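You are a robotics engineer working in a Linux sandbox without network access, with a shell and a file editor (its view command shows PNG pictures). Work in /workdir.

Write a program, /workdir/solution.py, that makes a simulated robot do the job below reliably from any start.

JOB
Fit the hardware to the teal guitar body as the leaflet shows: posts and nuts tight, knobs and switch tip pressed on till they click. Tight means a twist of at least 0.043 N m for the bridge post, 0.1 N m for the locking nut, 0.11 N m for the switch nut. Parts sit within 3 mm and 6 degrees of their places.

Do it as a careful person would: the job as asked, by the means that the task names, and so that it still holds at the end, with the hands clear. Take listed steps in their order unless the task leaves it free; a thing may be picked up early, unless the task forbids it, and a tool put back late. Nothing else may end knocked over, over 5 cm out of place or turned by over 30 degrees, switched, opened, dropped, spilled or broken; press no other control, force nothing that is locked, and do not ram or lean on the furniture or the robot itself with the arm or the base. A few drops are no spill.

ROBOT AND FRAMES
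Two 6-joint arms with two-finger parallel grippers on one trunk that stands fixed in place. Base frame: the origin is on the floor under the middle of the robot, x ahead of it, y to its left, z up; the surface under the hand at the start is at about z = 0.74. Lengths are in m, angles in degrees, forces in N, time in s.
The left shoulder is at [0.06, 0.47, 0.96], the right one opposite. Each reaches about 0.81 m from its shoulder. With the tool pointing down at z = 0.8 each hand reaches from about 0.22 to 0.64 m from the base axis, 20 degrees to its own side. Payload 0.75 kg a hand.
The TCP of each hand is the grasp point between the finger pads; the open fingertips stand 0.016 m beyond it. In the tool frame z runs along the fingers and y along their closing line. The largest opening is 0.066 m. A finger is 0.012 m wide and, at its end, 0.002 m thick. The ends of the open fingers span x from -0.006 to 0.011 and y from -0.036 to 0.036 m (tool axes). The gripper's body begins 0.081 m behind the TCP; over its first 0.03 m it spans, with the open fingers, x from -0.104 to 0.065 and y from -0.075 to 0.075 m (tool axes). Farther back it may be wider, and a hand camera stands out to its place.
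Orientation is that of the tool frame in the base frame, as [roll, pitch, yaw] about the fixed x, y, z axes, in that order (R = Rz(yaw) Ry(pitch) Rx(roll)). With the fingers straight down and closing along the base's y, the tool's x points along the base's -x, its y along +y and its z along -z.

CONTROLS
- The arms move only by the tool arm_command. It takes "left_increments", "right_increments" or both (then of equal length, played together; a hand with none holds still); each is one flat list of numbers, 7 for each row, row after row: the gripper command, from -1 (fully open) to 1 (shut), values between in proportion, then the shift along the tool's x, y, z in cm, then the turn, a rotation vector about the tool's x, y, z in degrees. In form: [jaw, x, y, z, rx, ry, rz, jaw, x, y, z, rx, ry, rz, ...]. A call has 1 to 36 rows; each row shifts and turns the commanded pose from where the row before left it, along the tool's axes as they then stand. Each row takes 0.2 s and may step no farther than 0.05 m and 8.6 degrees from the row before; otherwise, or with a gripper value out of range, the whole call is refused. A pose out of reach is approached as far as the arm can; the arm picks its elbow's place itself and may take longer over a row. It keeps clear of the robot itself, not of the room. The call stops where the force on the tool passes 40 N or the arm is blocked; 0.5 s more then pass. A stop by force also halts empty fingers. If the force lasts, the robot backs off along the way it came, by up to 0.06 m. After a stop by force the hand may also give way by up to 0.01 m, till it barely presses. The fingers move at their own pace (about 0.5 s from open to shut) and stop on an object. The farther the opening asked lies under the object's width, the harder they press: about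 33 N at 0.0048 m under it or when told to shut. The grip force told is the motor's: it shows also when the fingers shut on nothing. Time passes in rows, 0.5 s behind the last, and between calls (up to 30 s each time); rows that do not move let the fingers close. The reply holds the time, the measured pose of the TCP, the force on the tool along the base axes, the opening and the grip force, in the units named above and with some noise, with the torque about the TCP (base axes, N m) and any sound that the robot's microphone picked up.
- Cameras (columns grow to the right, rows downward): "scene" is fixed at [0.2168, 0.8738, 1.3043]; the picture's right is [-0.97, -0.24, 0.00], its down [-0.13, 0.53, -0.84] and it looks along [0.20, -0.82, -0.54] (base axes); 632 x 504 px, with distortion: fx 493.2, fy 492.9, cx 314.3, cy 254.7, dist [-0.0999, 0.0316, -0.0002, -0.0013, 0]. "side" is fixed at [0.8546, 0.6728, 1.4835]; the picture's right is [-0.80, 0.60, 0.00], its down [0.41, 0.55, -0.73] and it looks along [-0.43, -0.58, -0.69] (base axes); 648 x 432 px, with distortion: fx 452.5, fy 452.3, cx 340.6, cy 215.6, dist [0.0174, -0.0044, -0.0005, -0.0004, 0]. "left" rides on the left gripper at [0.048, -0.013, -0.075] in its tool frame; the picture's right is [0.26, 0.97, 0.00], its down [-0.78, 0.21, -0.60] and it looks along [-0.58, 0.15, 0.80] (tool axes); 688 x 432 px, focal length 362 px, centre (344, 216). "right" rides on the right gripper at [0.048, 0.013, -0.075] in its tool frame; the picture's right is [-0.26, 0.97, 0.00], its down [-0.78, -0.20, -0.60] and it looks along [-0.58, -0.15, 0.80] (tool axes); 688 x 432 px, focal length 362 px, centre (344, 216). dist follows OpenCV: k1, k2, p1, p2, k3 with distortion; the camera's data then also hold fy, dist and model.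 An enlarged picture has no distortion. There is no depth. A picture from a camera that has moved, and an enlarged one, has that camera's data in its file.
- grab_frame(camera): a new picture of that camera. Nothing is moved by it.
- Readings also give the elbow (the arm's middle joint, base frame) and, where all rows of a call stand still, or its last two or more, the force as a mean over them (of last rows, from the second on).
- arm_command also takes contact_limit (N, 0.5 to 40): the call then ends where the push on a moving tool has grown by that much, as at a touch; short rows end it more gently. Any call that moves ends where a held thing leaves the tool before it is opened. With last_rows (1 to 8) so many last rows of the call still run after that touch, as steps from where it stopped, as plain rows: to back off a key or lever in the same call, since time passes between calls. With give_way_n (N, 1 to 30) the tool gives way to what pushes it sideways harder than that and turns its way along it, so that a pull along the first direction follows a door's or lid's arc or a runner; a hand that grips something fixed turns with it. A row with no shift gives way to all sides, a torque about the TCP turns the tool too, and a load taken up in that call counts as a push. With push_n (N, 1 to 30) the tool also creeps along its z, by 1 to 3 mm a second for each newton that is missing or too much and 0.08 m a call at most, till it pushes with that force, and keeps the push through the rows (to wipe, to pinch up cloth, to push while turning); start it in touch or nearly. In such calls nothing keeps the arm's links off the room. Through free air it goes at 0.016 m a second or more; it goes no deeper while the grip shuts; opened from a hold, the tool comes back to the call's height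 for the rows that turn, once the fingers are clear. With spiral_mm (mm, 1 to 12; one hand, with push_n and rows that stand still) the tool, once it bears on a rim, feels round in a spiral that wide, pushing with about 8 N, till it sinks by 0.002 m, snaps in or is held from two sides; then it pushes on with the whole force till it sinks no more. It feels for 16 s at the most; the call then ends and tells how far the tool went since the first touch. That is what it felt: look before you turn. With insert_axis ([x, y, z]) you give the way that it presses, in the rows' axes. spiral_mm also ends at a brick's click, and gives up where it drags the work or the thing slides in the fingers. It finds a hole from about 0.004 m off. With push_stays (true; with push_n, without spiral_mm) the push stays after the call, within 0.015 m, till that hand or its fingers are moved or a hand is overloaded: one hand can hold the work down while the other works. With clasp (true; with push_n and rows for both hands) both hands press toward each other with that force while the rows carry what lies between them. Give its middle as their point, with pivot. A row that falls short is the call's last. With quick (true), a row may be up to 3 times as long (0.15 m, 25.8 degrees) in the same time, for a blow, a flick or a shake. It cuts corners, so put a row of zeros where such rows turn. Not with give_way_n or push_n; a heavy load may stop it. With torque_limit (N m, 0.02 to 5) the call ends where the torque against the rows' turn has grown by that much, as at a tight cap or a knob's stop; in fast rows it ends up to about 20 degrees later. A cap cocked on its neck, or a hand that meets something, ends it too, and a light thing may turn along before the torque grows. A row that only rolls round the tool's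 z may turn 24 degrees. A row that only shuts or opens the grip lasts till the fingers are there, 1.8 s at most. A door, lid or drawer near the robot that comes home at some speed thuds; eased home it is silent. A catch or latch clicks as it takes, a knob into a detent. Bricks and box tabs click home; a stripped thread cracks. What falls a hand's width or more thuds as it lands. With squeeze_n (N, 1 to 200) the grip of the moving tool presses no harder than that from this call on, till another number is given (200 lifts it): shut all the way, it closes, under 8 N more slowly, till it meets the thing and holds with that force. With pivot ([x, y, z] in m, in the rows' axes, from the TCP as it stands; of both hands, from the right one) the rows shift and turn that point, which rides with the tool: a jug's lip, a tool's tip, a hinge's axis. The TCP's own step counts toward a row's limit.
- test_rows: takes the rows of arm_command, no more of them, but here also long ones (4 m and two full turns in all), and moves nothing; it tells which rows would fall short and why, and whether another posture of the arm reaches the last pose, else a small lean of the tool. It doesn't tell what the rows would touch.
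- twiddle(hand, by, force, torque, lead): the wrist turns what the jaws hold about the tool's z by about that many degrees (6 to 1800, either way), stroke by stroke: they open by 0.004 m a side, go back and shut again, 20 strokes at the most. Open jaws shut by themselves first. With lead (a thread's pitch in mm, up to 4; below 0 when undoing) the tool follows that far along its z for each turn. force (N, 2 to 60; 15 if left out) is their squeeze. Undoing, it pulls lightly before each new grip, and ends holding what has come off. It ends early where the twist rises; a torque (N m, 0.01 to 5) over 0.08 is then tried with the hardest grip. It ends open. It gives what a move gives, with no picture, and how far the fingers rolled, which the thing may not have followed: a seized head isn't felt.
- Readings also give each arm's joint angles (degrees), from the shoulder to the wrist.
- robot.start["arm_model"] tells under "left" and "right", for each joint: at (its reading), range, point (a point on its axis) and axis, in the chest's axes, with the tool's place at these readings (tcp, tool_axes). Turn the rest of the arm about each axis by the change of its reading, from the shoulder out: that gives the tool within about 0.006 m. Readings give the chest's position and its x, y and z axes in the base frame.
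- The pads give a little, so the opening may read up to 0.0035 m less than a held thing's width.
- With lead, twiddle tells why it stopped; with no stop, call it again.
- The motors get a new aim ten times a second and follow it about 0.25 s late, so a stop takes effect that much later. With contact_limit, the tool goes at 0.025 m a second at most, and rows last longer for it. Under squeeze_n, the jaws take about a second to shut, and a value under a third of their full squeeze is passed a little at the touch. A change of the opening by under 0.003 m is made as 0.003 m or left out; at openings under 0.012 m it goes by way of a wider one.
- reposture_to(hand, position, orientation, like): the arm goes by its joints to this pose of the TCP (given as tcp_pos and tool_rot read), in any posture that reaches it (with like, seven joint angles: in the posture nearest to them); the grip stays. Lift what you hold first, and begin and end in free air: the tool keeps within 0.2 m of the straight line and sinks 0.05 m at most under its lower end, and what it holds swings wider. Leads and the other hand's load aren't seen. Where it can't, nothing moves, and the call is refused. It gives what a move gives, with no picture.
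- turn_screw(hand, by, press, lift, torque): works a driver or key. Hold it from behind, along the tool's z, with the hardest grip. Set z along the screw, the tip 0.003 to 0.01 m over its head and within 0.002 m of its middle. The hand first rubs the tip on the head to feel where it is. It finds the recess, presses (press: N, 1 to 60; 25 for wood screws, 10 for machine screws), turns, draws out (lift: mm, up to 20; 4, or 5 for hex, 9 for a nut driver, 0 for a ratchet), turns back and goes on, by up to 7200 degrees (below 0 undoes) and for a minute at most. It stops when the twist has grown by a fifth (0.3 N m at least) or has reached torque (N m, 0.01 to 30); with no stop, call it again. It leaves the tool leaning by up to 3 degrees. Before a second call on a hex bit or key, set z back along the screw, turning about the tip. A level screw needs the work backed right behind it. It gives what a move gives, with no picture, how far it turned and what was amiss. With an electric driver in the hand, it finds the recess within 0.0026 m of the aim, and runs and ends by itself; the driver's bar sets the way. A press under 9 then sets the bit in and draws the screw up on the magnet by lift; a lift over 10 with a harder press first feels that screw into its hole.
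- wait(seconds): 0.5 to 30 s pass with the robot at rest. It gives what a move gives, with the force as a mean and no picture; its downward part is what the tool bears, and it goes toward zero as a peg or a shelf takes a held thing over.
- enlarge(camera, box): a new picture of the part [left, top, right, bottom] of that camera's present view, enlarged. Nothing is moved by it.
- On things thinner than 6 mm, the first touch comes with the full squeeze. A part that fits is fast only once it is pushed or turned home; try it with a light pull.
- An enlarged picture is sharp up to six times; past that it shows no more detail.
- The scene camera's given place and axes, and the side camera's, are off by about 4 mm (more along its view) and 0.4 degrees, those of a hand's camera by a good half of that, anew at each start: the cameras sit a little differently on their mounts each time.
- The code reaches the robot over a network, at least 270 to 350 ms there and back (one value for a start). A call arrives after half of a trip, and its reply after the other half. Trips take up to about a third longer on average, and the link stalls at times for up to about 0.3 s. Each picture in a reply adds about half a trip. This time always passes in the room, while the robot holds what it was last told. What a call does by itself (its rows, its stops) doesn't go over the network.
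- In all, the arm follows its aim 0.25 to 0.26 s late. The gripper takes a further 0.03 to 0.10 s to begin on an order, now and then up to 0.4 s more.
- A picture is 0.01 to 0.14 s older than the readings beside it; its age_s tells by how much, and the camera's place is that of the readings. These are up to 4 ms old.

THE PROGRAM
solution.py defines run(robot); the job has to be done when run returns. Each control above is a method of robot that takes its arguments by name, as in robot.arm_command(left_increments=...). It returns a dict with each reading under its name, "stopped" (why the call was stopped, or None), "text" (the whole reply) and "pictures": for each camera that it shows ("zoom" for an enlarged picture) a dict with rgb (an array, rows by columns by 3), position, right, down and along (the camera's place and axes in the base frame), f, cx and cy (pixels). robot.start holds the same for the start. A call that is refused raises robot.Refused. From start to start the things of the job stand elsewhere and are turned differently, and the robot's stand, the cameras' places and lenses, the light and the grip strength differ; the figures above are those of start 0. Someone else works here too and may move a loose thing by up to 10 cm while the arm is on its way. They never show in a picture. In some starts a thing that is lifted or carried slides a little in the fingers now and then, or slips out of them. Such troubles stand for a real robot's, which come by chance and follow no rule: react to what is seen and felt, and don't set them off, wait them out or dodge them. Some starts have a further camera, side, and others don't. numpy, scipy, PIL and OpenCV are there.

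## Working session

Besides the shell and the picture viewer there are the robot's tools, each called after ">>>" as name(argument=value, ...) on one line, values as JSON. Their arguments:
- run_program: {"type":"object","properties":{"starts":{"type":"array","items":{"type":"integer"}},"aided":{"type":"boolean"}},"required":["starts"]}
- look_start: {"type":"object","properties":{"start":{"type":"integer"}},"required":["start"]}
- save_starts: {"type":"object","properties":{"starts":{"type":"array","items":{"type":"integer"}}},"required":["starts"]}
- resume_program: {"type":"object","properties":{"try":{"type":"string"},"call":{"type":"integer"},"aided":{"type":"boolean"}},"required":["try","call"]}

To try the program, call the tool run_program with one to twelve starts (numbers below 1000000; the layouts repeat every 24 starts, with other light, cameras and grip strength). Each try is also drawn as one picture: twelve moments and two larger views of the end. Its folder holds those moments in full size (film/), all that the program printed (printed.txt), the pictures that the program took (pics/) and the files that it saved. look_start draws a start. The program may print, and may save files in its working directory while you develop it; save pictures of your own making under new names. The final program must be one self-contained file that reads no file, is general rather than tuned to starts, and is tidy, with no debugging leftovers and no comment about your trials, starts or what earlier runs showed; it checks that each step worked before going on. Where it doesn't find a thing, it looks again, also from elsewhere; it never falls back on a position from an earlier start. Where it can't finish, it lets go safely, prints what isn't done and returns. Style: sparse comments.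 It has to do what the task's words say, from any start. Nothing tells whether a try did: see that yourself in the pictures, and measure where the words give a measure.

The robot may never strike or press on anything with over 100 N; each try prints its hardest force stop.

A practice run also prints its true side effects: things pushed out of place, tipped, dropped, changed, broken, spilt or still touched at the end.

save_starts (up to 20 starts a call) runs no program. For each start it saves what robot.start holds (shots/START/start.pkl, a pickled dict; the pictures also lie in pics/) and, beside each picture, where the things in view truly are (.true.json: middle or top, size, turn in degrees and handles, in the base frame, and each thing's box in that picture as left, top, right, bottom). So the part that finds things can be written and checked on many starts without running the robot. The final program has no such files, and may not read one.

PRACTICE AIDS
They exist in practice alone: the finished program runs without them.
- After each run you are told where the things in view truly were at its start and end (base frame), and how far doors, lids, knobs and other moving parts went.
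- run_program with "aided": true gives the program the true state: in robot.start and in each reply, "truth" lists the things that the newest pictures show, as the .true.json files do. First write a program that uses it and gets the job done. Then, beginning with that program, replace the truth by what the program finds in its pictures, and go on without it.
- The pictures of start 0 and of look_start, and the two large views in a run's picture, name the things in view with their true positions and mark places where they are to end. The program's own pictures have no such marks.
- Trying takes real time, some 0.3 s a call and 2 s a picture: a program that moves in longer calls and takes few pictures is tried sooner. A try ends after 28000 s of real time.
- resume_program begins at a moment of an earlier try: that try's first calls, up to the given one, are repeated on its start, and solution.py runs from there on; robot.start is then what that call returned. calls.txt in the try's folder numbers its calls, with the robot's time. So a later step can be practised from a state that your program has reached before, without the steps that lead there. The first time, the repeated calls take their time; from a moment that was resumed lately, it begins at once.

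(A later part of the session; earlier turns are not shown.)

>>> run_program(starts=[120,121,122,123,125,126,128,131,132,134,140,142], aided=true)

```text
start 120: the program ran to its end; ended at 3719 s after 1763 calls; force stops 0; side effects: none; picture: runs/033_start120/film.png
truly, at the start (base frame, m): covered pickup middle [0.384, -0.225, 0.753], turned 88.0 degrees; pickup ring middle [0.5, -0.275, 0.744], turned -92.0 degrees; brass spacer middle [0.413, 0.316, 0.754], turned 58.0 degrees; covered pickup middle [0.347, -0.441, 0.753], turned -135.0 degrees; pickup ring middle [0.362, -0.298, 0.744], turned 79.0 degrees; brass spacer middle [0.761, 0.301, 0.744], turned -143.0 degrees; bridge middle [0.536, -0.444, 0.746], turned -96.0 degrees; tailpiece middle [0.436, -0.369, 0.747], turned -93.0 degrees; switch washer middle [0.485, 0.314, 0.759], turned -90.0 degrees; finger guard middle [0.6, -0.34, 0.755], turned -82.0 degrees; bridge post middle [0.389, 0.379, 0.758], turned 133.0 degrees; locking nut middle [0.507, 0.423, 0.756], turned -113.0 degrees; bridge post middle [0.328, 0.289, 0.748], turned 159.0 degrees; locking nut middle [0.606, 0.386, 0.756], turned 37.0 degrees; control knob middle [0.434, 0.398, 0.757], turned 112.0 degrees; control knob middle [0.688, 0.354, 0.747], turned -90.0 degrees
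truly, at the end (base frame, m): covered pickup middle [0.478, -0.07, 0.791], turned 87.0 degrees; pickup ring middle [0.478, -0.07, 0.794], turned -93.0 degrees; brass spacer middle [0.449, 0.12, 0.794], turned 22.0 degrees; covered pickup middle [0.484, 0.029, 0.791], turned -94.0 degrees; pickup ring middle [0.485, 0.028, 0.794], turned -94.0 degrees; brass spacer middle [0.531, 0.116, 0.794], turned 128.0 degrees; bridge middle [0.487, 0.074, 0.803], turned 87.0 degrees; tailpiece middle [0.49, 0.119, 0.805], turned 87.0 degrees; switch washer middle [0.55, -0.139, 0.791], turned -8.0 degrees; finger guard middle [0.406, -0.031, 0.799], turned -93.0 degrees; bridge post middle [0.45, 0.076, 0.796], turned -100.0 degrees; locking nut middle [0.531, 0.116, 0.815], turned -37.0 degrees; bridge post middle [0.524, 0.072, 0.796], turned -91.0 degrees; locking nut middle [0.449, 0.121, 0.815], turned 177.0 degrees; control knob middle [0.421, 0.204, 0.799], turned 79.0 degrees; control knob middle [0.372, 0.118, 0.799], turned -90.0 degrees
the arm was stopped; trying again
the hand was stopped; trying again
the pickup has shifted in the fingers; trying again
the arm was stopped; trying again
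the arm was stopped; trying again
the arm was stopped on its way; trying again
the place does not show where it should be; trying again

start 121: the program ran to its end; ended at 4520 s after 2272 calls; force stops 0; side effects: none; picture: runs/033_start121/film.png
truly, at the start (base frame, m): covered pickup middle [0.586, -0.436, 0.753], turned 69.0 degrees; pickup ring middle [0.375, -0.236, 0.744], turned -85.0 degrees; brass spacer middle [0.628, 0.314, 0.754], turned 114.0 degrees; covered pickup middle [0.427, -0.448, 0.753], turned 53.0 degrees; pickup ring middle [0.504, -0.35, 0.744], turned -84.0 degrees; brass spacer middle [0.398, 0.466, 0.744], turned -18.0 degrees; bridge middle [0.361, -0.338, 0.746], turned -170.0 degrees; tailpiece middle [0.698, -0.287, 0.747], turned 34.0 degrees; switch washer middle [0.485, 0.314, 0.759], turned -90.0 degrees; finger guard middle [0.606, -0.274, 0.755], turned -105.0 degrees; bridge post middle [0.662, 0.266, 0.748], turned 143.0 degrees; locking nut middle [0.513, 0.431, 0.756], turned 149.0 degrees; bridge post middle [0.528, 0.394, 0.758], turned 176.0 degrees; locking nut middle [0.586, 0.37, 0.756], turned 130.0 degrees; control knob middle [0.402, 0.421, 0.757], turned -90.0 degrees; control knob middle [0.304, 0.308, 0.747], turned -74.0 degrees
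truly, at the end (base frame, m): covered pickup middle [0.488, 0.029, 0.791], turned 89.0 degrees; pickup ring middle [0.488, 0.029, 0.794], turned -91.0 degrees; brass spacer middle [0.53, 0.119, 0.794], turned 108.0 degrees; covered pickup middle [0.485, -0.069, 0.791], turned -91.0 degrees; pickup ring middle [0.485, -0.068, 0.794], turned -90.0 degrees; brass spacer middle [0.448, 0.121, 0.794], turned -152.0 degrees; bridge middle [0.488, 0.075, 0.803], turned -91.0 degrees; tailpiece middle [0.49, 0.119, 0.805], turned -91.0 degrees; switch washer middle [0.56, -0.135, 0.791], turned -21.0 degrees; finger guard middle [0.411, -0.032, 0.799], turned -92.0 degrees; bridge post middle [0.525, 0.075, 0.796], turned 73.0 degrees; locking nut middle [0.53, 0.119, 0.815], turned -48.0 degrees; bridge post middle [0.451, 0.076, 0.796], turned -61.0 degrees; locking nut middle [0.448, 0.121, 0.815], turned -84.0 degrees; control knob middle [0.402, 0.421, 0.757], turned -90.0 degrees; control knob middle [0.304, 0.308, 0.747], turned -74.0 degrees
the bridge post is not where it was; trying again
the bridge post is not where it was; trying again
the pickup ring has shifted in the fingers; trying again
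the arm was stopped on its way; trying again
the hand was stopped; trying again

start 122: the program ran to its end; ended at 3397 s after 1674 calls; force stops 0; side effects: none; picture: runs/033_start122/film.png
truly, at the start (base frame, m): covered pickup middle [0.376, -0.269, 0.753], turned 95.0 degrees; pickup ring middle [0.492, -0.255, 0.744], turned -19.0 degrees; brass spacer middle [0.703, 0.215, 0.744], turned -37.0 degrees; covered pickup middle [0.391, -0.339, 0.753], turned -101.0 degrees; pickup ring middle [0.424, -0.466, 0.744], turned 131.0 degrees; brass spacer middle [0.637, 0.275, 0.747], turned -152.0 degrees; bridge middle [0.385, -0.39, 0.746], turned -90.0 degrees; tailpiece middle [0.537, -0.382, 0.747], turned 148.0 degrees; switch washer middle [0.485, 0.314, 0.759], turned -90.0 degrees; finger guard middle [0.625, -0.276, 0.755], turned -101.0 degrees; bridge post middle [0.618, 0.433, 0.758], turned -118.0 degrees; locking nut middle [0.47, 0.354, 0.756], turned 73.0 degrees; bridge post middle [0.684, 0.367, 0.748], turned 18.0 degrees; locking nut middle [0.31, 0.178, 0.746], turned 112.0 degrees; control knob middle [0.503, 0.404, 0.757], turned 129.0 degrees; control knob middle [0.345, 0.435, 0.757], turned -108.0 degrees
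truly, at the end (base frame, m): covered pickup middle [0.49, -0.067, 0.791], turned -90.0 degrees; pickup ring middle [0.49, -0.067, 0.794], turned -90.0 degrees; brass spacer middle [0.531, 0.12, 0.794], turned 0.0 degrees; covered pickup middle [0.491, 0.031, 0.791], turned 90.0 degrees; pickup ring middle [0.492, 0.031, 0.794], turned -91.0 degrees; bridge middle [0.491, 0.076, 0.803], turned 90.0 degrees; tailpiece middle [0.492, 0.12, 0.805], turned -90.0 degrees; switch washer middle [0.565, -0.133, 0.791], turned -78.0 degrees; finger guard middle [0.415, -0.033, 0.799], turned -90.0 degrees; bridge post middle [0.528, 0.076, 0.796], turned -125.0 degrees; locking nut middle [0.45, 0.121, 0.815], turned -111.0 degrees; locking nut middle [0.532, 0.12, 0.815], turned -68.0 degrees; control knob middle [0.417, 0.203, 0.799], turned 106.0 degrees; control knob middle [0.381, 0.165, 0.799], turned -121.0 degrees; control knob middle [0.373, 0.114, 0.799], turned 18.0 degrees; control knob middle [0.393, 0.066, 0.799], turned -143.0 degrees
the bridge post is not where it was; trying again
the hand did not get there; trying again

start 123: the program ran to its end; ended at 3235 s after 1615 calls; force stops 0; side effects: none; picture: runs/033_start123/film.png
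truly, at the start (base frame, m): covered pickup middle [0.365, -0.476, 0.753], turned 139.0 degrees; pickup ring middle [0.555, -0.412, 0.744], turned -177.0 degrees; brass spacer middle [0.596, 0.273, 0.747], turned 3.0 degrees; covered pickup middle [0.461, -0.466, 0.753], turned 88.0 degrees; pickup ring middle [0.479, -0.294, 0.744], turned 69.0 degrees; brass spacer middle [0.391, 0.419, 0.754], turned 174.0 degrees; bridge middle [0.422, -0.388, 0.746], turned -59.0 degrees; tailpiece middle [0.327, -0.317, 0.747], turned -2.0 degrees; switch washer middle [0.485, 0.314, 0.759], turned -90.0 degrees; finger guard middle [0.703, -0.308, 0.755], turned -122.0 degrees; bridge post middle [0.558, 0.374, 0.758], turned 138.0 degrees; locking nut middle [0.723, 0.293, 0.746], turned -165.0 degrees; bridge post middle [0.649, 0.44, 0.748], turned 47.0 degrees; locking nut middle [0.585, 0.419, 0.756], turned 60.0 degrees; control knob middle [0.312, 0.279, 0.747], turned -79.0 degrees; control knob middle [0.305, 0.402, 0.747], turned -29.0 degrees
truly, at the end (base frame, m): covered pickup middle [0.49, -0.067, 0.791], turned -91.0 degrees; pickup ring middle [0.49, 0.031, 0.794], turned -89.0 degrees; covered pickup middle [0.49, 0.031, 0.791], turned 91.0 degrees; pickup ring middle [0.491, -0.067, 0.794], turned 89.0 degrees; bridge middle [0.49, 0.077, 0.803], turned 90.0 degrees; tailpiece middle [0.489, 0.121, 0.805], turned 91.0 degrees; switch washer middle [0.566, -0.132, 0.791], turned 126.0 degrees; finger guard middle [0.414, -0.034, 0.799], turned -90.0 degrees; locking nut middle [0.53, 0.121, 0.815], turned -67.0 degrees; locking nut middle [0.448, 0.121, 0.815], turned -156.0 degrees; control knob middle [0.371, 0.113, 0.799], turned -87.0 degrees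; control knob middle [0.379, 0.164, 0.799], turned -64.0 degrees; control knob middle [0.415, 0.202, 0.799], turned -27.0 degrees; control knob middle [0.391, 0.065, 0.799], turned 162.0 degrees; switch nut middle [0.566, -0.132, 0.795], turned -160.0 degrees; switch tip middle [0.566, -0.132, 0.812], turned 126.0 degrees
the bridge post is not where it was; trying again
the knob is not where it was; trying again

start 125: the program ran to its end; ended at 3368 s after 1631 calls; force stops 0; side effects: none; picture: runs/033_start125/film.png
truly, at the start (base frame, m): covered pickup middle [0.378, -0.355, 0.753], turned -163.0 degrees; pickup ring middle [0.509, -0.303, 0.744], turned -78.0 degrees; brass spacer middle [0.447, 0.414, 0.744], turned -71.0 degrees; covered pickup middle [0.538, -0.478, 0.753], turned -26.0 degrees; pickup ring middle [0.506, -0.392, 0.744], turned -94.0 degrees; brass spacer middle [0.559, 0.338, 0.754], turned 119.0 degrees; bridge middle [0.404, -0.505, 0.746], turned 3.0 degrees; tailpiece middle [0.692, -0.43, 0.747], turned 29.0 degrees; switch washer middle [0.485, 0.264, 0.759], turned -90.0 degrees; finger guard middle [0.616, -0.372, 0.755], turned -90.0 degrees; bridge post middle [0.603, 0.368, 0.758], turned 164.0 degrees; locking nut middle [0.705, 0.257, 0.746], turned -58.0 degrees; bridge post middle [0.558, 0.404, 0.758], turned -117.0 degrees; locking nut middle [0.749, 0.281, 0.746], turned 11.0 degrees; control knob middle [0.335, 0.413, 0.753], turned -178.0 degrees; control knob middle [0.299, 0.325, 0.747], turned -173.0 degrees
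truly, at the end (base frame, m): covered pickup middle [0.488, -0.019, 0.791], turned -89.0 degrees; pickup ring middle [0.488, -0.118, 0.794], turned -90.0 degrees; brass spacer middle [0.448, 0.071, 0.794], turned -27.0 degrees; covered pickup middle [0.488, -0.117, 0.791], turned 90.0 degrees; pickup ring middle [0.489, -0.019, 0.794], turned 91.0 degrees; brass spacer middle [0.53, 0.07, 0.794], turned 90.0 degrees; bridge middle [0.489, 0.027, 0.803], turned 89.0 degrees; tailpiece middle [0.488, 0.07, 0.805], turned -91.0 degrees; switch washer middle [0.564, -0.183, 0.791], turned -49.0 degrees; finger guard middle [0.414, -0.083, 0.799], turned -90.0 degrees; bridge post middle [0.452, 0.027, 0.796], turned -31.0 degrees; locking nut middle [0.448, 0.071, 0.815], turned -42.0 degrees; bridge post middle [0.526, 0.026, 0.796], turned 165.0 degrees; locking nut middle [0.53, 0.07, 0.815], turned 64.0 degrees; control knob middle [0.371, 0.064, 0.799], turned 10.0 degrees; control knob middle [0.391, 0.016, 0.799], turned 62.0 degrees

start 126: the program ran to its end; ended at 3529 s after 1743 calls; force stops 0; side effects: none; picture: runs/033_start126/film.png
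truly, at the start (base frame, m): covered pickup middle [0.336, -0.331, 0.753], turned -42.0 degrees; pickup ring middle [0.693, -0.462, 0.744], turned 8.0 degrees; brass spacer middle [0.312, 0.16, 0.744], turned -69.0 degrees; covered pickup middle [0.453, -0.293, 0.753], turned 13.0 degrees; pickup ring middle [0.503, -0.392, 0.744], turned -82.0 degrees; brass spacer middle [0.314, 0.325, 0.744], turned -102.0 degrees; bridge middle [0.35, -0.435, 0.746], turned 44.0 degrees; tailpiece middle [0.35, -0.535, 0.747], turned -70.0 degrees; switch washer middle [0.485, 0.264, 0.759], turned -90.0 degrees; finger guard middle [0.603, -0.402, 0.755], turned -76.0 degrees; bridge post middle [0.57, 0.339, 0.758], turned -113.0 degrees; locking nut middle [0.446, 0.225, 0.746], turned 115.0 degrees; bridge post middle [0.675, 0.282, 0.748], turned -97.0 degrees; locking nut middle [0.313, 0.413, 0.746], turned 170.0 degrees; control knob middle [0.53, 0.328, 0.757], turned 23.0 degrees; control knob middle [0.638, 0.293, 0.753], turned -89.0 degrees
truly, at the end (base frame, m): covered pickup middle [0.49, -0.117, 0.791], turned -90.0 degrees; pickup ring middle [0.49, -0.116, 0.794], turned 90.0 degrees; brass spacer middle [0.448, 0.072, 0.794], turned 21.0 degrees; covered pickup middle [0.488, -0.02, 0.791], turned 90.0 degrees; pickup ring middle [0.488, -0.019, 0.794], turned 90.0 degrees; brass spacer middle [0.53, 0.072, 0.794], turned 157.0 degrees; bridge middle [0.489, 0.027, 0.803], turned -90.0 degrees; tailpiece middle [0.488, 0.071, 0.805], turned -90.0 degrees; switch washer middle [0.565, -0.183, 0.791], turned -52.0 degrees; finger guard middle [0.414, -0.083, 0.799], turned -90.0 degrees; bridge post middle [0.452, 0.027, 0.796], turned -91.0 degrees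; locking nut middle [0.448, 0.071, 0.815], turned 171.0 degrees; bridge post middle [0.526, 0.027, 0.796], turned 135.0 degrees; locking nut middle [0.53, 0.071, 0.815], turned 127.0 degrees; control knob middle [0.415, 0.153, 0.799], turned -8.0 degrees; control knob middle [0.391, 0.016, 0.799], turned 151.0 degrees
the bridge post is not where it was; trying again
the spacer is not where it was; trying again

start 128: the program ran to its end; ended at 3992 s after 1890 calls; force stops 0; side effects: none; picture: runs/033_start128/film.png
truly, at the start (base frame, m): covered pickup middle [0.276, -0.338, 0.753], turned -7.0 degrees; pickup ring middle [0.424, -0.295, 0.744], turned -93.0 degrees; brass spacer middle [0.701, 0.301, 0.744], turned -163.0 degrees; covered pickup middle [0.312, -0.514, 0.753], turned -46.0 degrees; pickup ring middle [0.681, -0.318, 0.744], turned -5.0 degrees; brass spacer middle [0.444, 0.411, 0.747], turned 0.0 degrees; bridge middle [0.357, -0.38, 0.746], turned -149.0 degrees; tailpiece middle [0.449, -0.451, 0.747], turned -89.0 degrees; switch washer middle [0.435, 0.264, 0.759], turned -90.0 degrees; finger guard middle [0.562, -0.334, 0.755], turned -80.0 degrees; bridge post middle [0.364, 0.225, 0.748], turned 2.0 degrees; locking nut middle [0.393, 0.266, 0.756], turned -1.0 degrees; bridge post middle [0.275, 0.3, 0.748], turned 0.0 degrees; locking nut middle [0.609, 0.361, 0.746], turned 140.0 degrees; control knob middle [0.392, 0.336, 0.757], turned 134.0 degrees; control knob middle [0.257, 0.373, 0.747], turned -75.0 degrees
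truly, at the end (base frame, m): covered pickup middle [0.438, -0.118, 0.791], turned -90.0 degrees; pickup ring middle [0.438, -0.02, 0.794], turned 90.0 degrees; brass spacer middle [0.481, 0.07, 0.794], turned -153.0 degrees; covered pickup middle [0.438, -0.02, 0.791], turned 90.0 degrees; pickup ring middle [0.439, -0.118, 0.794], turned 90.0 degrees; brass spacer middle [0.398, 0.071, 0.794], turned -141.0 degrees; bridge middle [0.439, 0.027, 0.803], turned 90.0 degrees; tailpiece middle [0.439, 0.07, 0.805], turned 89.0 degrees; switch washer middle [0.514, -0.182, 0.791], turned 172.0 degrees; finger guard middle [0.363, -0.083, 0.799], turned -90.0 degrees; bridge post middle [0.402, 0.027, 0.796], turned -107.0 degrees; locking nut middle [0.481, 0.07, 0.815], turned 147.0 degrees; bridge post middle [0.476, 0.026, 0.796], turned -148.0 degrees; locking nut middle [0.399, 0.071, 0.815], turned 139.0 degrees; control knob middle [0.366, 0.153, 0.799], turned 64.0 degrees; control knob middle [0.341, 0.016, 0.799], turned 143.0 degrees
the locking nut is not where it was; trying again
the knob is not where it was; trying again
the place does not show where it should be; trying again

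start 131: the program ran to its end; ended at 3504 s after 1668 calls; force stops 0; side effects: none; picture: runs/033_start131/film.png
truly, at the start (base frame, m): covered pickup middle [0.336, -0.463, 0.753], turned -126.0 degrees; pickup ring middle [0.602, -0.25, 0.744], turned -118.0 degrees; brass spacer middle [0.643, 0.401, 0.747], turned -97.0 degrees; covered pickup middle [0.451, -0.482, 0.753], turned -41.0 degrees; pickup ring middle [0.37, -0.257, 0.744], turned 121.0 degrees; brass spacer middle [0.408, 0.295, 0.754], turned -97.0 degrees; bridge middle [0.506, -0.405, 0.746], turned -99.0 degrees; tailpiece middle [0.695, -0.342, 0.747], turned -15.0 degrees; switch washer middle [0.485, 0.314, 0.759], turned -90.0 degrees; finger guard middle [0.603, -0.377, 0.755], turned -79.0 degrees; bridge post middle [0.299, 0.426, 0.748], turned -2.0 degrees; locking nut middle [0.403, 0.324, 0.756], turned 93.0 degrees; bridge post middle [0.312, 0.389, 0.748], turned 0.0 degrees; locking nut middle [0.493, 0.268, 0.746], turned -170.0 degrees; control knob middle [0.536, 0.395, 0.757], turned 52.0 degrees; control knob middle [0.683, 0.29, 0.747], turned 17.0 degrees
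truly, at the end (base frame, m): covered pickup middle [0.489, 0.031, 0.791], turned 88.0 degrees; pickup ring middle [0.486, -0.068, 0.794], turned -94.0 degrees; brass spacer middle [0.451, 0.12, 0.794], turned 1.0 degrees; covered pickup middle [0.486, -0.068, 0.791], turned 87.0 degrees; pickup ring middle [0.489, 0.031, 0.794], turned -92.0 degrees; brass spacer middle [0.531, 0.119, 0.794], turned -41.0 degrees; bridge middle [0.49, 0.076, 0.803], turned 88.0 degrees; tailpiece middle [0.49, 0.12, 0.805], turned -92.0 degrees; switch washer middle [0.561, -0.134, 0.791], turned -89.0 degrees; finger guard middle [0.412, -0.032, 0.799], turned -91.0 degrees; bridge post middle [0.527, 0.075, 0.796], turned 177.0 degrees; locking nut middle [0.45, 0.121, 0.815], turned 156.0 degrees; bridge post middle [0.453, 0.077, 0.796], turned 149.0 degrees; locking nut middle [0.532, 0.119, 0.815], turned -91.0 degrees; control knob middle [0.382, 0.167, 0.799], turned 24.0 degrees; control knob middle [0.392, 0.067, 0.799], turned -53.0 degrees
the switch nut did not catch; trying again
the place does not show where it should be; trying again
the place does not show where it should be; trying again

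start 132: the program ran to its end; ended at 3457 s after 1581 calls; force stops 0; side effects: none; picture: runs/033_start132/film.png
truly, at the start (base frame, m): covered pickup middle [0.354, -0.245, 0.753], turned -76.0 degrees; pickup ring middle [0.571, -0.296, 0.744], turned -29.0 degrees; brass spacer middle [0.712, 0.363, 0.744], turned 58.0 degrees; covered pickup middle [0.347, -0.318, 0.753], turned -69.0 degrees; pickup ring middle [0.362, -0.481, 0.744], turned 73.0 degrees; brass spacer middle [0.582, 0.383, 0.754], turned -166.0 degrees; bridge middle [0.362, -0.394, 0.746], turned 56.0 degrees; tailpiece middle [0.491, -0.404, 0.747], turned 54.0 degrees; switch washer middle [0.485, 0.314, 0.759], turned -90.0 degrees; finger guard middle [0.686, -0.306, 0.755], turned -51.0 degrees; bridge post middle [0.611, 0.327, 0.758], turned 105.0 degrees; locking nut middle [0.362, 0.275, 0.746], turned -135.0 degrees; bridge post middle [0.491, 0.4, 0.758], turned 163.0 degrees; locking nut middle [0.61, 0.275, 0.746], turned -82.0 degrees; control knob middle [0.381, 0.375, 0.757], turned 12.0 degrees; control knob middle [0.302, 0.413, 0.747], turned 131.0 degrees
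truly, at the end (base frame, m): covered pickup middle [0.49, 0.03, 0.791], turned 91.0 degrees; pickup ring middle [0.49, -0.068, 0.794], turned -90.0 degrees; brass spacer middle [0.448, 0.12, 0.794], turned 70.0 degrees; covered pickup middle [0.49, -0.069, 0.791], turned 90.0 degrees; pickup ring middle [0.489, 0.029, 0.794], turned -89.0 degrees; brass spacer middle [0.53, 0.121, 0.794], turned 171.0 degrees; bridge middle [0.489, 0.076, 0.803], turned -90.0 degrees; tailpiece middle [0.489, 0.121, 0.805], turned -90.0 degrees; switch washer middle [0.567, -0.132, 0.791], turned -136.0 degrees; finger guard middle [0.415, -0.034, 0.799], turned -90.0 degrees; bridge post middle [0.453, 0.076, 0.796], turned -134.0 degrees; locking nut middle [0.449, 0.12, 0.815], turned 96.0 degrees; bridge post middle [0.527, 0.076, 0.796], turned -104.0 degrees; locking nut middle [0.531, 0.12, 0.815], turned 84.0 degrees; control knob middle [0.416, 0.202, 0.799], turned -6.0 degrees; control knob middle [0.372, 0.113, 0.799], turned 99.0 degrees
the bridge post is not where it was; trying again
the tailpiece is not where it was; trying again
the fingers missed the switch washer; trying again

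start 134: the program ran to its end; ended at 3320 s after 1691 calls; force stops 0; side effects: none; picture: runs/033_start134/film.png
truly, at the start (base frame, m): covered pickup middle [0.364, -0.296, 0.753], turned -170.0 degrees; pickup ring middle [0.482, -0.285, 0.744], turned -87.0 degrees; brass spacer middle [0.417, 0.321, 0.754], turned 165.0 degrees; covered pickup middle [0.346, -0.4, 0.753], turned -109.0 degrees; pickup ring middle [0.498, -0.378, 0.744], turned -86.0 degrees; brass spacer middle [0.45, 0.398, 0.754], turned -66.0 degrees; bridge middle [0.419, -0.5, 0.746], turned 179.0 degrees; tailpiece middle [0.495, -0.51, 0.747], turned -90.0 degrees; switch washer middle [0.485, 0.264, 0.759], turned -90.0 degrees; finger guard middle [0.605, -0.374, 0.755], turned -79.0 degrees; bridge post middle [0.386, 0.423, 0.747], turned 79.0 degrees; locking nut middle [0.43, 0.216, 0.746], turned 18.0 degrees; bridge post middle [0.62, 0.345, 0.758], turned 168.0 degrees; locking nut middle [0.54, 0.403, 0.756], turned 63.0 degrees; control knob middle [0.305, 0.296, 0.747], turned -21.0 degrees; control knob middle [0.351, 0.357, 0.757], turned 134.0 degrees
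truly, at the end (base frame, m): covered pickup middle [0.49, -0.118, 0.791], turned 90.0 degrees; pickup ring middle [0.489, -0.021, 0.794], turned 90.0 degrees; brass spacer middle [0.53, 0.071, 0.794], turned -150.0 degrees; covered pickup middle [0.489, -0.02, 0.791], turned 90.0 degrees; pickup ring middle [0.49, -0.119, 0.794], turned -90.0 degrees; brass spacer middle [0.449, 0.07, 0.794], turned 165.0 degrees; bridge middle [0.49, 0.026, 0.803], turned -90.0 degrees; tailpiece middle [0.49, 0.07, 0.805], turned 90.0 degrees; switch washer middle [0.565, -0.183, 0.791], turned 164.0 degrees; finger guard middle [0.414, -0.083, 0.799], turned -90.0 degrees; bridge post middle [0.527, 0.026, 0.796], turned -151.0 degrees; locking nut middle [0.531, 0.07, 0.815], turned 176.0 degrees; bridge post middle [0.453, 0.026, 0.796], turned -35.0 degrees; locking nut middle [0.449, 0.07, 0.815], turned -143.0 degrees; control knob middle [0.392, 0.015, 0.799], turned -127.0 degrees; control knob middle [0.415, 0.152, 0.799], turned 108.0 degrees
the bridge post is not where it was; trying again
the hand was stopped; trying again
the hand did not get there; trying again

start 140: the program ran to its end; ended at 3419 s after 1714 calls; force stops 0; side effects: none; picture: runs/033_start140/film.png
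truly, at the start (base frame, m): covered pickup middle [0.435, -0.35, 0.753], turned 65.0 degrees; pickup ring middle [0.482, -0.442, 0.744], turned 104.0 degrees; brass spacer middle [0.322, 0.282, 0.744], turned -128.0 degrees; covered pickup middle [0.466, -0.554, 0.753], turned -32.0 degrees; pickup ring middle [0.639, -0.525, 0.744], turned -82.0 degrees; brass spacer middle [0.392, 0.243, 0.754], turned 100.0 degrees; bridge middle [0.374, -0.468, 0.746], turned -7.0 degrees; tailpiece middle [0.78, -0.405, 0.747], turned -172.0 degrees; switch washer middle [0.485, 0.214, 0.759], turned -90.0 degrees; finger guard middle [0.667, -0.421, 0.755], turned -81.0 degrees; bridge post middle [0.396, 0.32, 0.758], turned -75.0 degrees; locking nut middle [0.518, 0.304, 0.756], turned 5.0 degrees; bridge post middle [0.408, 0.284, 0.758], turned -133.0 degrees; locking nut middle [0.342, 0.33, 0.756], turned -17.0 degrees; control knob middle [0.409, 0.176, 0.753], turned -51.0 degrees; control knob middle [0.638, 0.299, 0.753], turned -26.0 degrees
truly, at the end (base frame, m): covered pickup middle [0.488, -0.167, 0.791], turned 90.0 degrees; pickup ring middle [0.488, -0.071, 0.794], turned 90.0 degrees; brass spacer middle [0.53, 0.019, 0.794], turned 161.0 degrees; covered pickup middle [0.488, -0.07, 0.791], turned 90.0 degrees; pickup ring middle [0.489, -0.167, 0.794], turned -90.0 degrees; brass spacer middle [0.448, 0.021, 0.794], turned 26.0 degrees; bridge middle [0.489, -0.024, 0.803], turned 90.0 degrees; tailpiece middle [0.489, 0.02, 0.805], turned 90.0 degrees; switch washer middle [0.564, -0.233, 0.791], turned -104.0 degrees; finger guard middle [0.413, -0.133, 0.799], turned -90.0 degrees; bridge post middle [0.526, -0.024, 0.796], turned -105.0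 degrees; locking nut middle [0.448, 0.02, 0.815], turned 92.0 degrees; bridge post middle [0.452, -0.024, 0.796], turned -60.0 degrees; locking nut middle [0.53, 0.02, 0.815], turned 100.0 degrees; control knob middle [0.379, 0.065, 0.799], turned 5.0 degrees; control knob middle [0.371, 0.014, 0.799], turned -152.0 degrees

start 142: the program did not end by itself; ended at 1982 s after 1009 calls; force stops 0; side effects: gh pickup is still touched; picture: runs/033_start142/film.png
truly, at the start (base frame, m): covered pickup middle [0.327, -0.29, 0.753], turned -95.0 degrees; pickup ring middle [0.698, -0.328, 0.744], turned -100.0 degrees; brass spacer middle [0.509, 0.417, 0.744], turned -7.0 degrees; covered pickup middle [0.328, -0.421, 0.753], turned -125.0 degrees; pickup ring middle [0.434, -0.302, 0.744], turned -54.0 degrees; brass spacer middle [0.264, 0.046, 0.744], turned -165.0 degrees; bridge middle [0.263, -0.319, 0.746], turned -5.0 degrees; tailpiece middle [0.314, -0.518, 0.747], turned -132.0 degrees; switch washer middle [0.435, 0.264, 0.759], turned -90.0 degrees; finger guard middle [0.589, -0.412, 0.755], turned -86.0 degrees; bridge post middle [0.337, 0.362, 0.758], turned -109.0 degrees; locking nut middle [0.576, 0.31, 0.756], turned -25.0 degrees; bridge post middle [0.638, 0.271, 0.748], turned -159.0 degrees; locking nut middle [0.579, 0.262, 0.756], turned -173.0 degrees; control knob middle [0.637, 0.318, 0.747], turned 82.0 degrees; control knob middle [0.375, 0.225, 0.752], turned -32.0 degrees
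truly, at the end (base frame, m): covered pickup middle [0.331, -0.256, 0.763], turned -121.0 degrees; pickup ring middle [0.698, -0.328, 0.744], turned -100.0 degrees; brass spacer middle [0.48, 0.071, 0.794], turned 38.0 degrees; covered pickup middle [0.439, -0.02, 0.791], turned 90.0 degrees; pickup ring middle [0.434, -0.302, 0.744], turned -54.0 degrees; brass spacer middle [0.399, 0.07, 0.794], turned -48.0 degrees; bridge middle [0.44, 0.027, 0.803], turned 90.0 degrees; tailpiece middle [0.44, 0.071, 0.805], turned 89.0 degrees; switch washer middle [0.435, 0.264, 0.759], turned -90.0 degrees; finger guard middle [0.589, -0.412, 0.755], turned -86.0 degrees; bridge post middle [0.402, 0.027, 0.796], turned 119.0 degrees; locking nut middle [0.398, 0.071, 0.815], turned 144.0 degrees; bridge post middle [0.476, 0.027, 0.796], turned -151.0 degrees; locking nut middle [0.48, 0.07, 0.815], turned -13.0 degrees; control knob middle [0.637, 0.318, 0.747], turned 82.0 degrees; control knob middle [0.375, 0.225, 0.752], turned -32.0 degrees
the bridge post is not where it was; trying again
the arm was stopped on its way; trying again
the pickup has shifted in the fingers; trying again
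the pickup has shifted in the fingers; trying again
the pickup has shifted in the fingers; trying again
```

```bash
cd /workdir; cat > dev/res.sh <<'EOF'
#!/bin/bash
for d in /workdir/runs/$1_start*; do echo "== ${d##*start}: $(grep RESULT $d/out.txt | sed -E 's/.*RESULT //' | awk '{printf "%s:%s%s ", substr($1,1,3), ($2=="ok"?"":"FAIL"), $3}') $(grep -h USAGE $d/out.txt | sed 's/.*USAGE//')"; done
EOF
chmod +x dev/res.sh; dev/res.sh 033; tail -5 runs/033_start142/out.txt | cut -c1-250; tail -20 runs/033_start142/printed.txt | cut -c1-200; tail -3 runs/033_start142/calls.txt | cut -c1-300
```

```text
== 120: POS:303 POS:315 SPA:61 SPA:45 TAI:99 NUT:270 NUT:438 BRI:120 PIC:78 PIC:110 RIN:73 RIN:153 GUA:51 WAS:247 SWI:547 KNO:62 KNO:71 KNO:54 KNO:62 TIP:118   557 MB 326 s
== 121: POS:512 POS:283 SPA:53 SPA:49 TAI:184 NUT:218 NUT:224 BRI:104 PIC:64 PIC:70 RIN:126 RIN:114 GUA:54 WAS:328 SWI:FAIL1645   541 MB 343 s
== 122: POS:412 POS:291 SPA:54 SPA:58 TAI:105 NUT:239 NUT:302 BRI:110 PIC:66 PIC:58 RIN:71 RIN:64 GUA:67 WAS:139 SWI:458 KNO:60 KNO:63 KNO:54 KNO:54 TIP:151   413 MB 265 s
== 123: POS:277 POS:358 SPA:43 SPA:56 TAI:100 NUT:236 NUT:232 BRI:95 PIC:98 PIC:50 RIN:89 RIN:69 GUA:66 WAS:120 SWI:493 KNO:163 KNO:51 KNO:53 KNO:53 TIP:112   476 MB 289 s
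== 125: POS:335 POS:321 SPA:47 SPA:95 TAI:120 NUT:379 NUT:250 BRI:55 PIC:61 PIC:57 RIN:68 RIN:63 GUA:52 WAS:141 SWI:429 KNO:54 KNO:55 KNO:65 KNO:68 TIP:189   354 MB 242 s
== 126: POS:378 POS:419 SPA:62 SPA:152 TAI:97 NUT:313 NUT:235 BRI:63 PIC:62 PIC:216 RIN:66 RIN:159 GUA:75 WAS:110 SWI:364 KNO:57 KNO:54 KNO:65 KNO:102 TIP:115   445 MB 304 s
== 128: POS:331 POS:401 SPA:60 SPA:63 TAI:63 NUT:384 NUT:646 BRI:63 PIC:89 PIC:106 RIN:67 RIN:164 GUA:56 WAS:116 SWI:351 KNO:166 KNO:58 KNO:60 KNO:172 TIP:202   442 MB 377 s
== 131: POS:323 POS:260 SPA:53 SPA:110 TAI:180 NUT:251 NUT:224 BRI:131 PIC:86 PIC:53 RIN:68 RIN:61 GUA:55 WAS:134 SWI:640 KNO:67 KNO:53 KNO:52 KNO:58 TIP:172   397 MB 270 s
== 132: POS:310 POS:291 SPA:46 SPA:56 TAI:207 NUT:226 NUT:254 BRI:101 PIC:51 PIC:54 RIN:131 RIN:71 GUA:159 WAS:201 SWI:490 KNO:54 KNO:58 KNO:61 KNO:63 TIP:125   444 MB 303 s
== 134: POS:318 POS:350 SPA:59 SPA:47 TAI:105 NUT:337 NUT:303 BRI:56 PIC:54 PIC:50 RIN:71 RIN:68 GUA:58 WAS:119 SWI:418 KNO:57 KNO:100 KNO:56 KNO:66 TIP:189   360 MB 251 s
== 140: POS:335 POS:240 SPA:57 SPA:74 TAI:137 NUT:399 NUT:288 BRI:46 PIC:70 PIC:52 RIN:74 RIN:58 GUA:163 WAS:143 SWI:358 KNO:68 KNO:58 KNO:112 KNO:74 TIP:185   446 MB 286 s
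== 142: POS:315 POS:359 SPA:44 SPA:45 TAI:101 NUT:218 NUT:246 BRI:106 PIC:52  
[1007 1977s]           nudge [ 0.92 -0.05 -2.5 ] got [ 2.42 -0.08 -1.41] strain [-1.3  -0.9  -0.85] F [0.5 1.  0.5]
[1008 1980s]    >> arm_command stops so far: 1
[1008 1980s]           nudge [-1.51  0.03 -2.5 ] got [-1.74 -0.84 -3.88] strain [-1.63 -0.5  -0.72] F [-0.2 -0.5 -0.2]
[1009 1982s]    >> arm_command stops so far: 1
[1009 1982s]           nudge [ 0.23  0.87 -5.  ] got [-0.44 -0.51 -6.71] strain [-1.57  0.5  -0.4 ] F [0.4 0.8 0.6]
the bridge post is not where it was; trying again
the arm was stopped on its way; trying again
the pickup has shifted in the fingers; trying again
the pickup has shifted in the fingers; trying again
the pickup has shifted in the fingers; trying again
1007 1977.4 s arm_command
1008 1980.2 s arm_command
1009 1981.8 s arm_command
```

```bash
cd /workdir; ls; dev/res.sh 033 | head -80; cat dev/lg.sh
```

```text
__pycache__
a.txt
dev
pics
runs
shots
solution.py
src
start0
states
== 120: POS:303 POS:315 SPA:61 SPA:45 TAI:99 NUT:270 NUT:438 BRI:120 PIC:78 PIC:110 RIN:73 RIN:153 GUA:51 WAS:247 SWI:547 KNO:62 KNO:71 KNO:54 KNO:62 TIP:118   557 MB 326 s
== 121: POS:512 POS:283 SPA:53 SPA:49 TAI:184 NUT:218 NUT:224 BRI:104 PIC:64 PIC:70 RIN:126 RIN:114 GUA:54 WAS:328 SWI:FAIL1645   541 MB 343 s
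== 122: POS:412 POS:291 SPA:54 SPA:58 TAI:105 NUT:239 NUT:302 BRI:110 PIC:66 PIC:58 RIN:71 RIN:64 GUA:67 WAS:139 SWI:458 KNO:60 KNO:63 KNO:54 KNO:54 TIP:151   413 MB 265 s
== 123: POS:277 POS:358 SPA:43 SPA:56 TAI:100 NUT:236 NUT:232 BRI:95 PIC:98 PIC:50 RIN:89 RIN:69 GUA:66 WAS:120 SWI:493 KNO:163 KNO:51 KNO:53 KNO:53 TIP:112   476 MB 289 s
== 125: POS:335 POS:321 SPA:47 SPA:95 TAI:120 NUT:379 NUT:250 BRI:55 PIC:61 PIC:57 RIN:68 RIN:63 GUA:52 WAS:141 SWI:429 KNO:54 KNO:55 KNO:65 KNO:68 TIP:189   354 MB 242 s
== 126: POS:378 POS:419 SPA:62 SPA:152 TAI:97 NUT:313 NUT:235 BRI:63 PIC:62 PIC:216 RIN:66 RIN:159 GUA:75 WAS:110 SWI:364 KNO:57 KNO:54 KNO:65 KNO:102 TIP:115   445 MB 304 s
== 128: POS:331 POS:401 SPA:60 SPA:63 TAI:63 NUT:384 NUT:646 BRI:63 PIC:89 PIC:106 RIN:67 RIN:164 GUA:56 WAS:116 SWI:351 KNO:166 KNO:58 KNO:60 KNO:172 TIP:202   442 MB 377 s
== 131: POS:323 POS:260 SPA:53 SPA:110 TAI:180 NUT:251 NUT:224 BRI:131 PIC:86 PIC:53 RIN:68 RIN:61 GUA:55 WAS:134 SWI:640 KNO:67 KNO:53 KNO:52 KNO:58 TIP:172   397 MB 270 s
== 132: POS:310 POS:291 SPA:46 SPA:56 TAI:207 NUT:226 NUT:254 BRI:101 PIC:51 PIC:54 RIN:131 RIN:71 GUA:159 WAS:201 SWI:490 KNO:54 KNO:58 KNO:61 KNO:63 TIP:125   444 MB 303 s
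== 134: POS:318 POS:350 SPA:59 SPA:47 TAI:105 NUT:337 NUT:303 BRI:56 PIC:54 PIC:50 RIN:71 RIN:68 GUA:58 WAS:119 SWI:418 KNO:57 KNO:100 KNO:56 KNO:66 TIP:189   360 MB 251 s
== 140: POS:335 POS:240 SPA:57 SPA:74 TAI:137 NUT:399 NUT:288 BRI:46 PIC:70 PIC:52 RIN:74 RIN:58 GUA:163 WAS:143 SWI:358 KNO:68 KNO:58 KNO:112 KNO:74 TIP:185   446 MB 286 s
== 142: POS:315 POS:359 SPA:44 SPA:45 TAI:101 NUT:218 NUT:246 BRI:106 PIC:52  
#!/bin/bash
# lg.sh RUN from to  (call numbers)
awk -v a=$2 -v b=$3 '{n=substr($1,2)+0} n>=a && n<=b' /workdir/runs/$1/out.txt | grep -v "${4:-stops so far: [0-9]*$\|nudge\|revolve\|travel\|let_go\| sink\| put \| pick \|set_down\|set_yaw}" | sed 's/ turn \[[^]]*\] F/ F/; s/ lead \[.*//; s/  */ /g; s/tilt /t/g; s/yaw /y/g' | cut -c1-200
```

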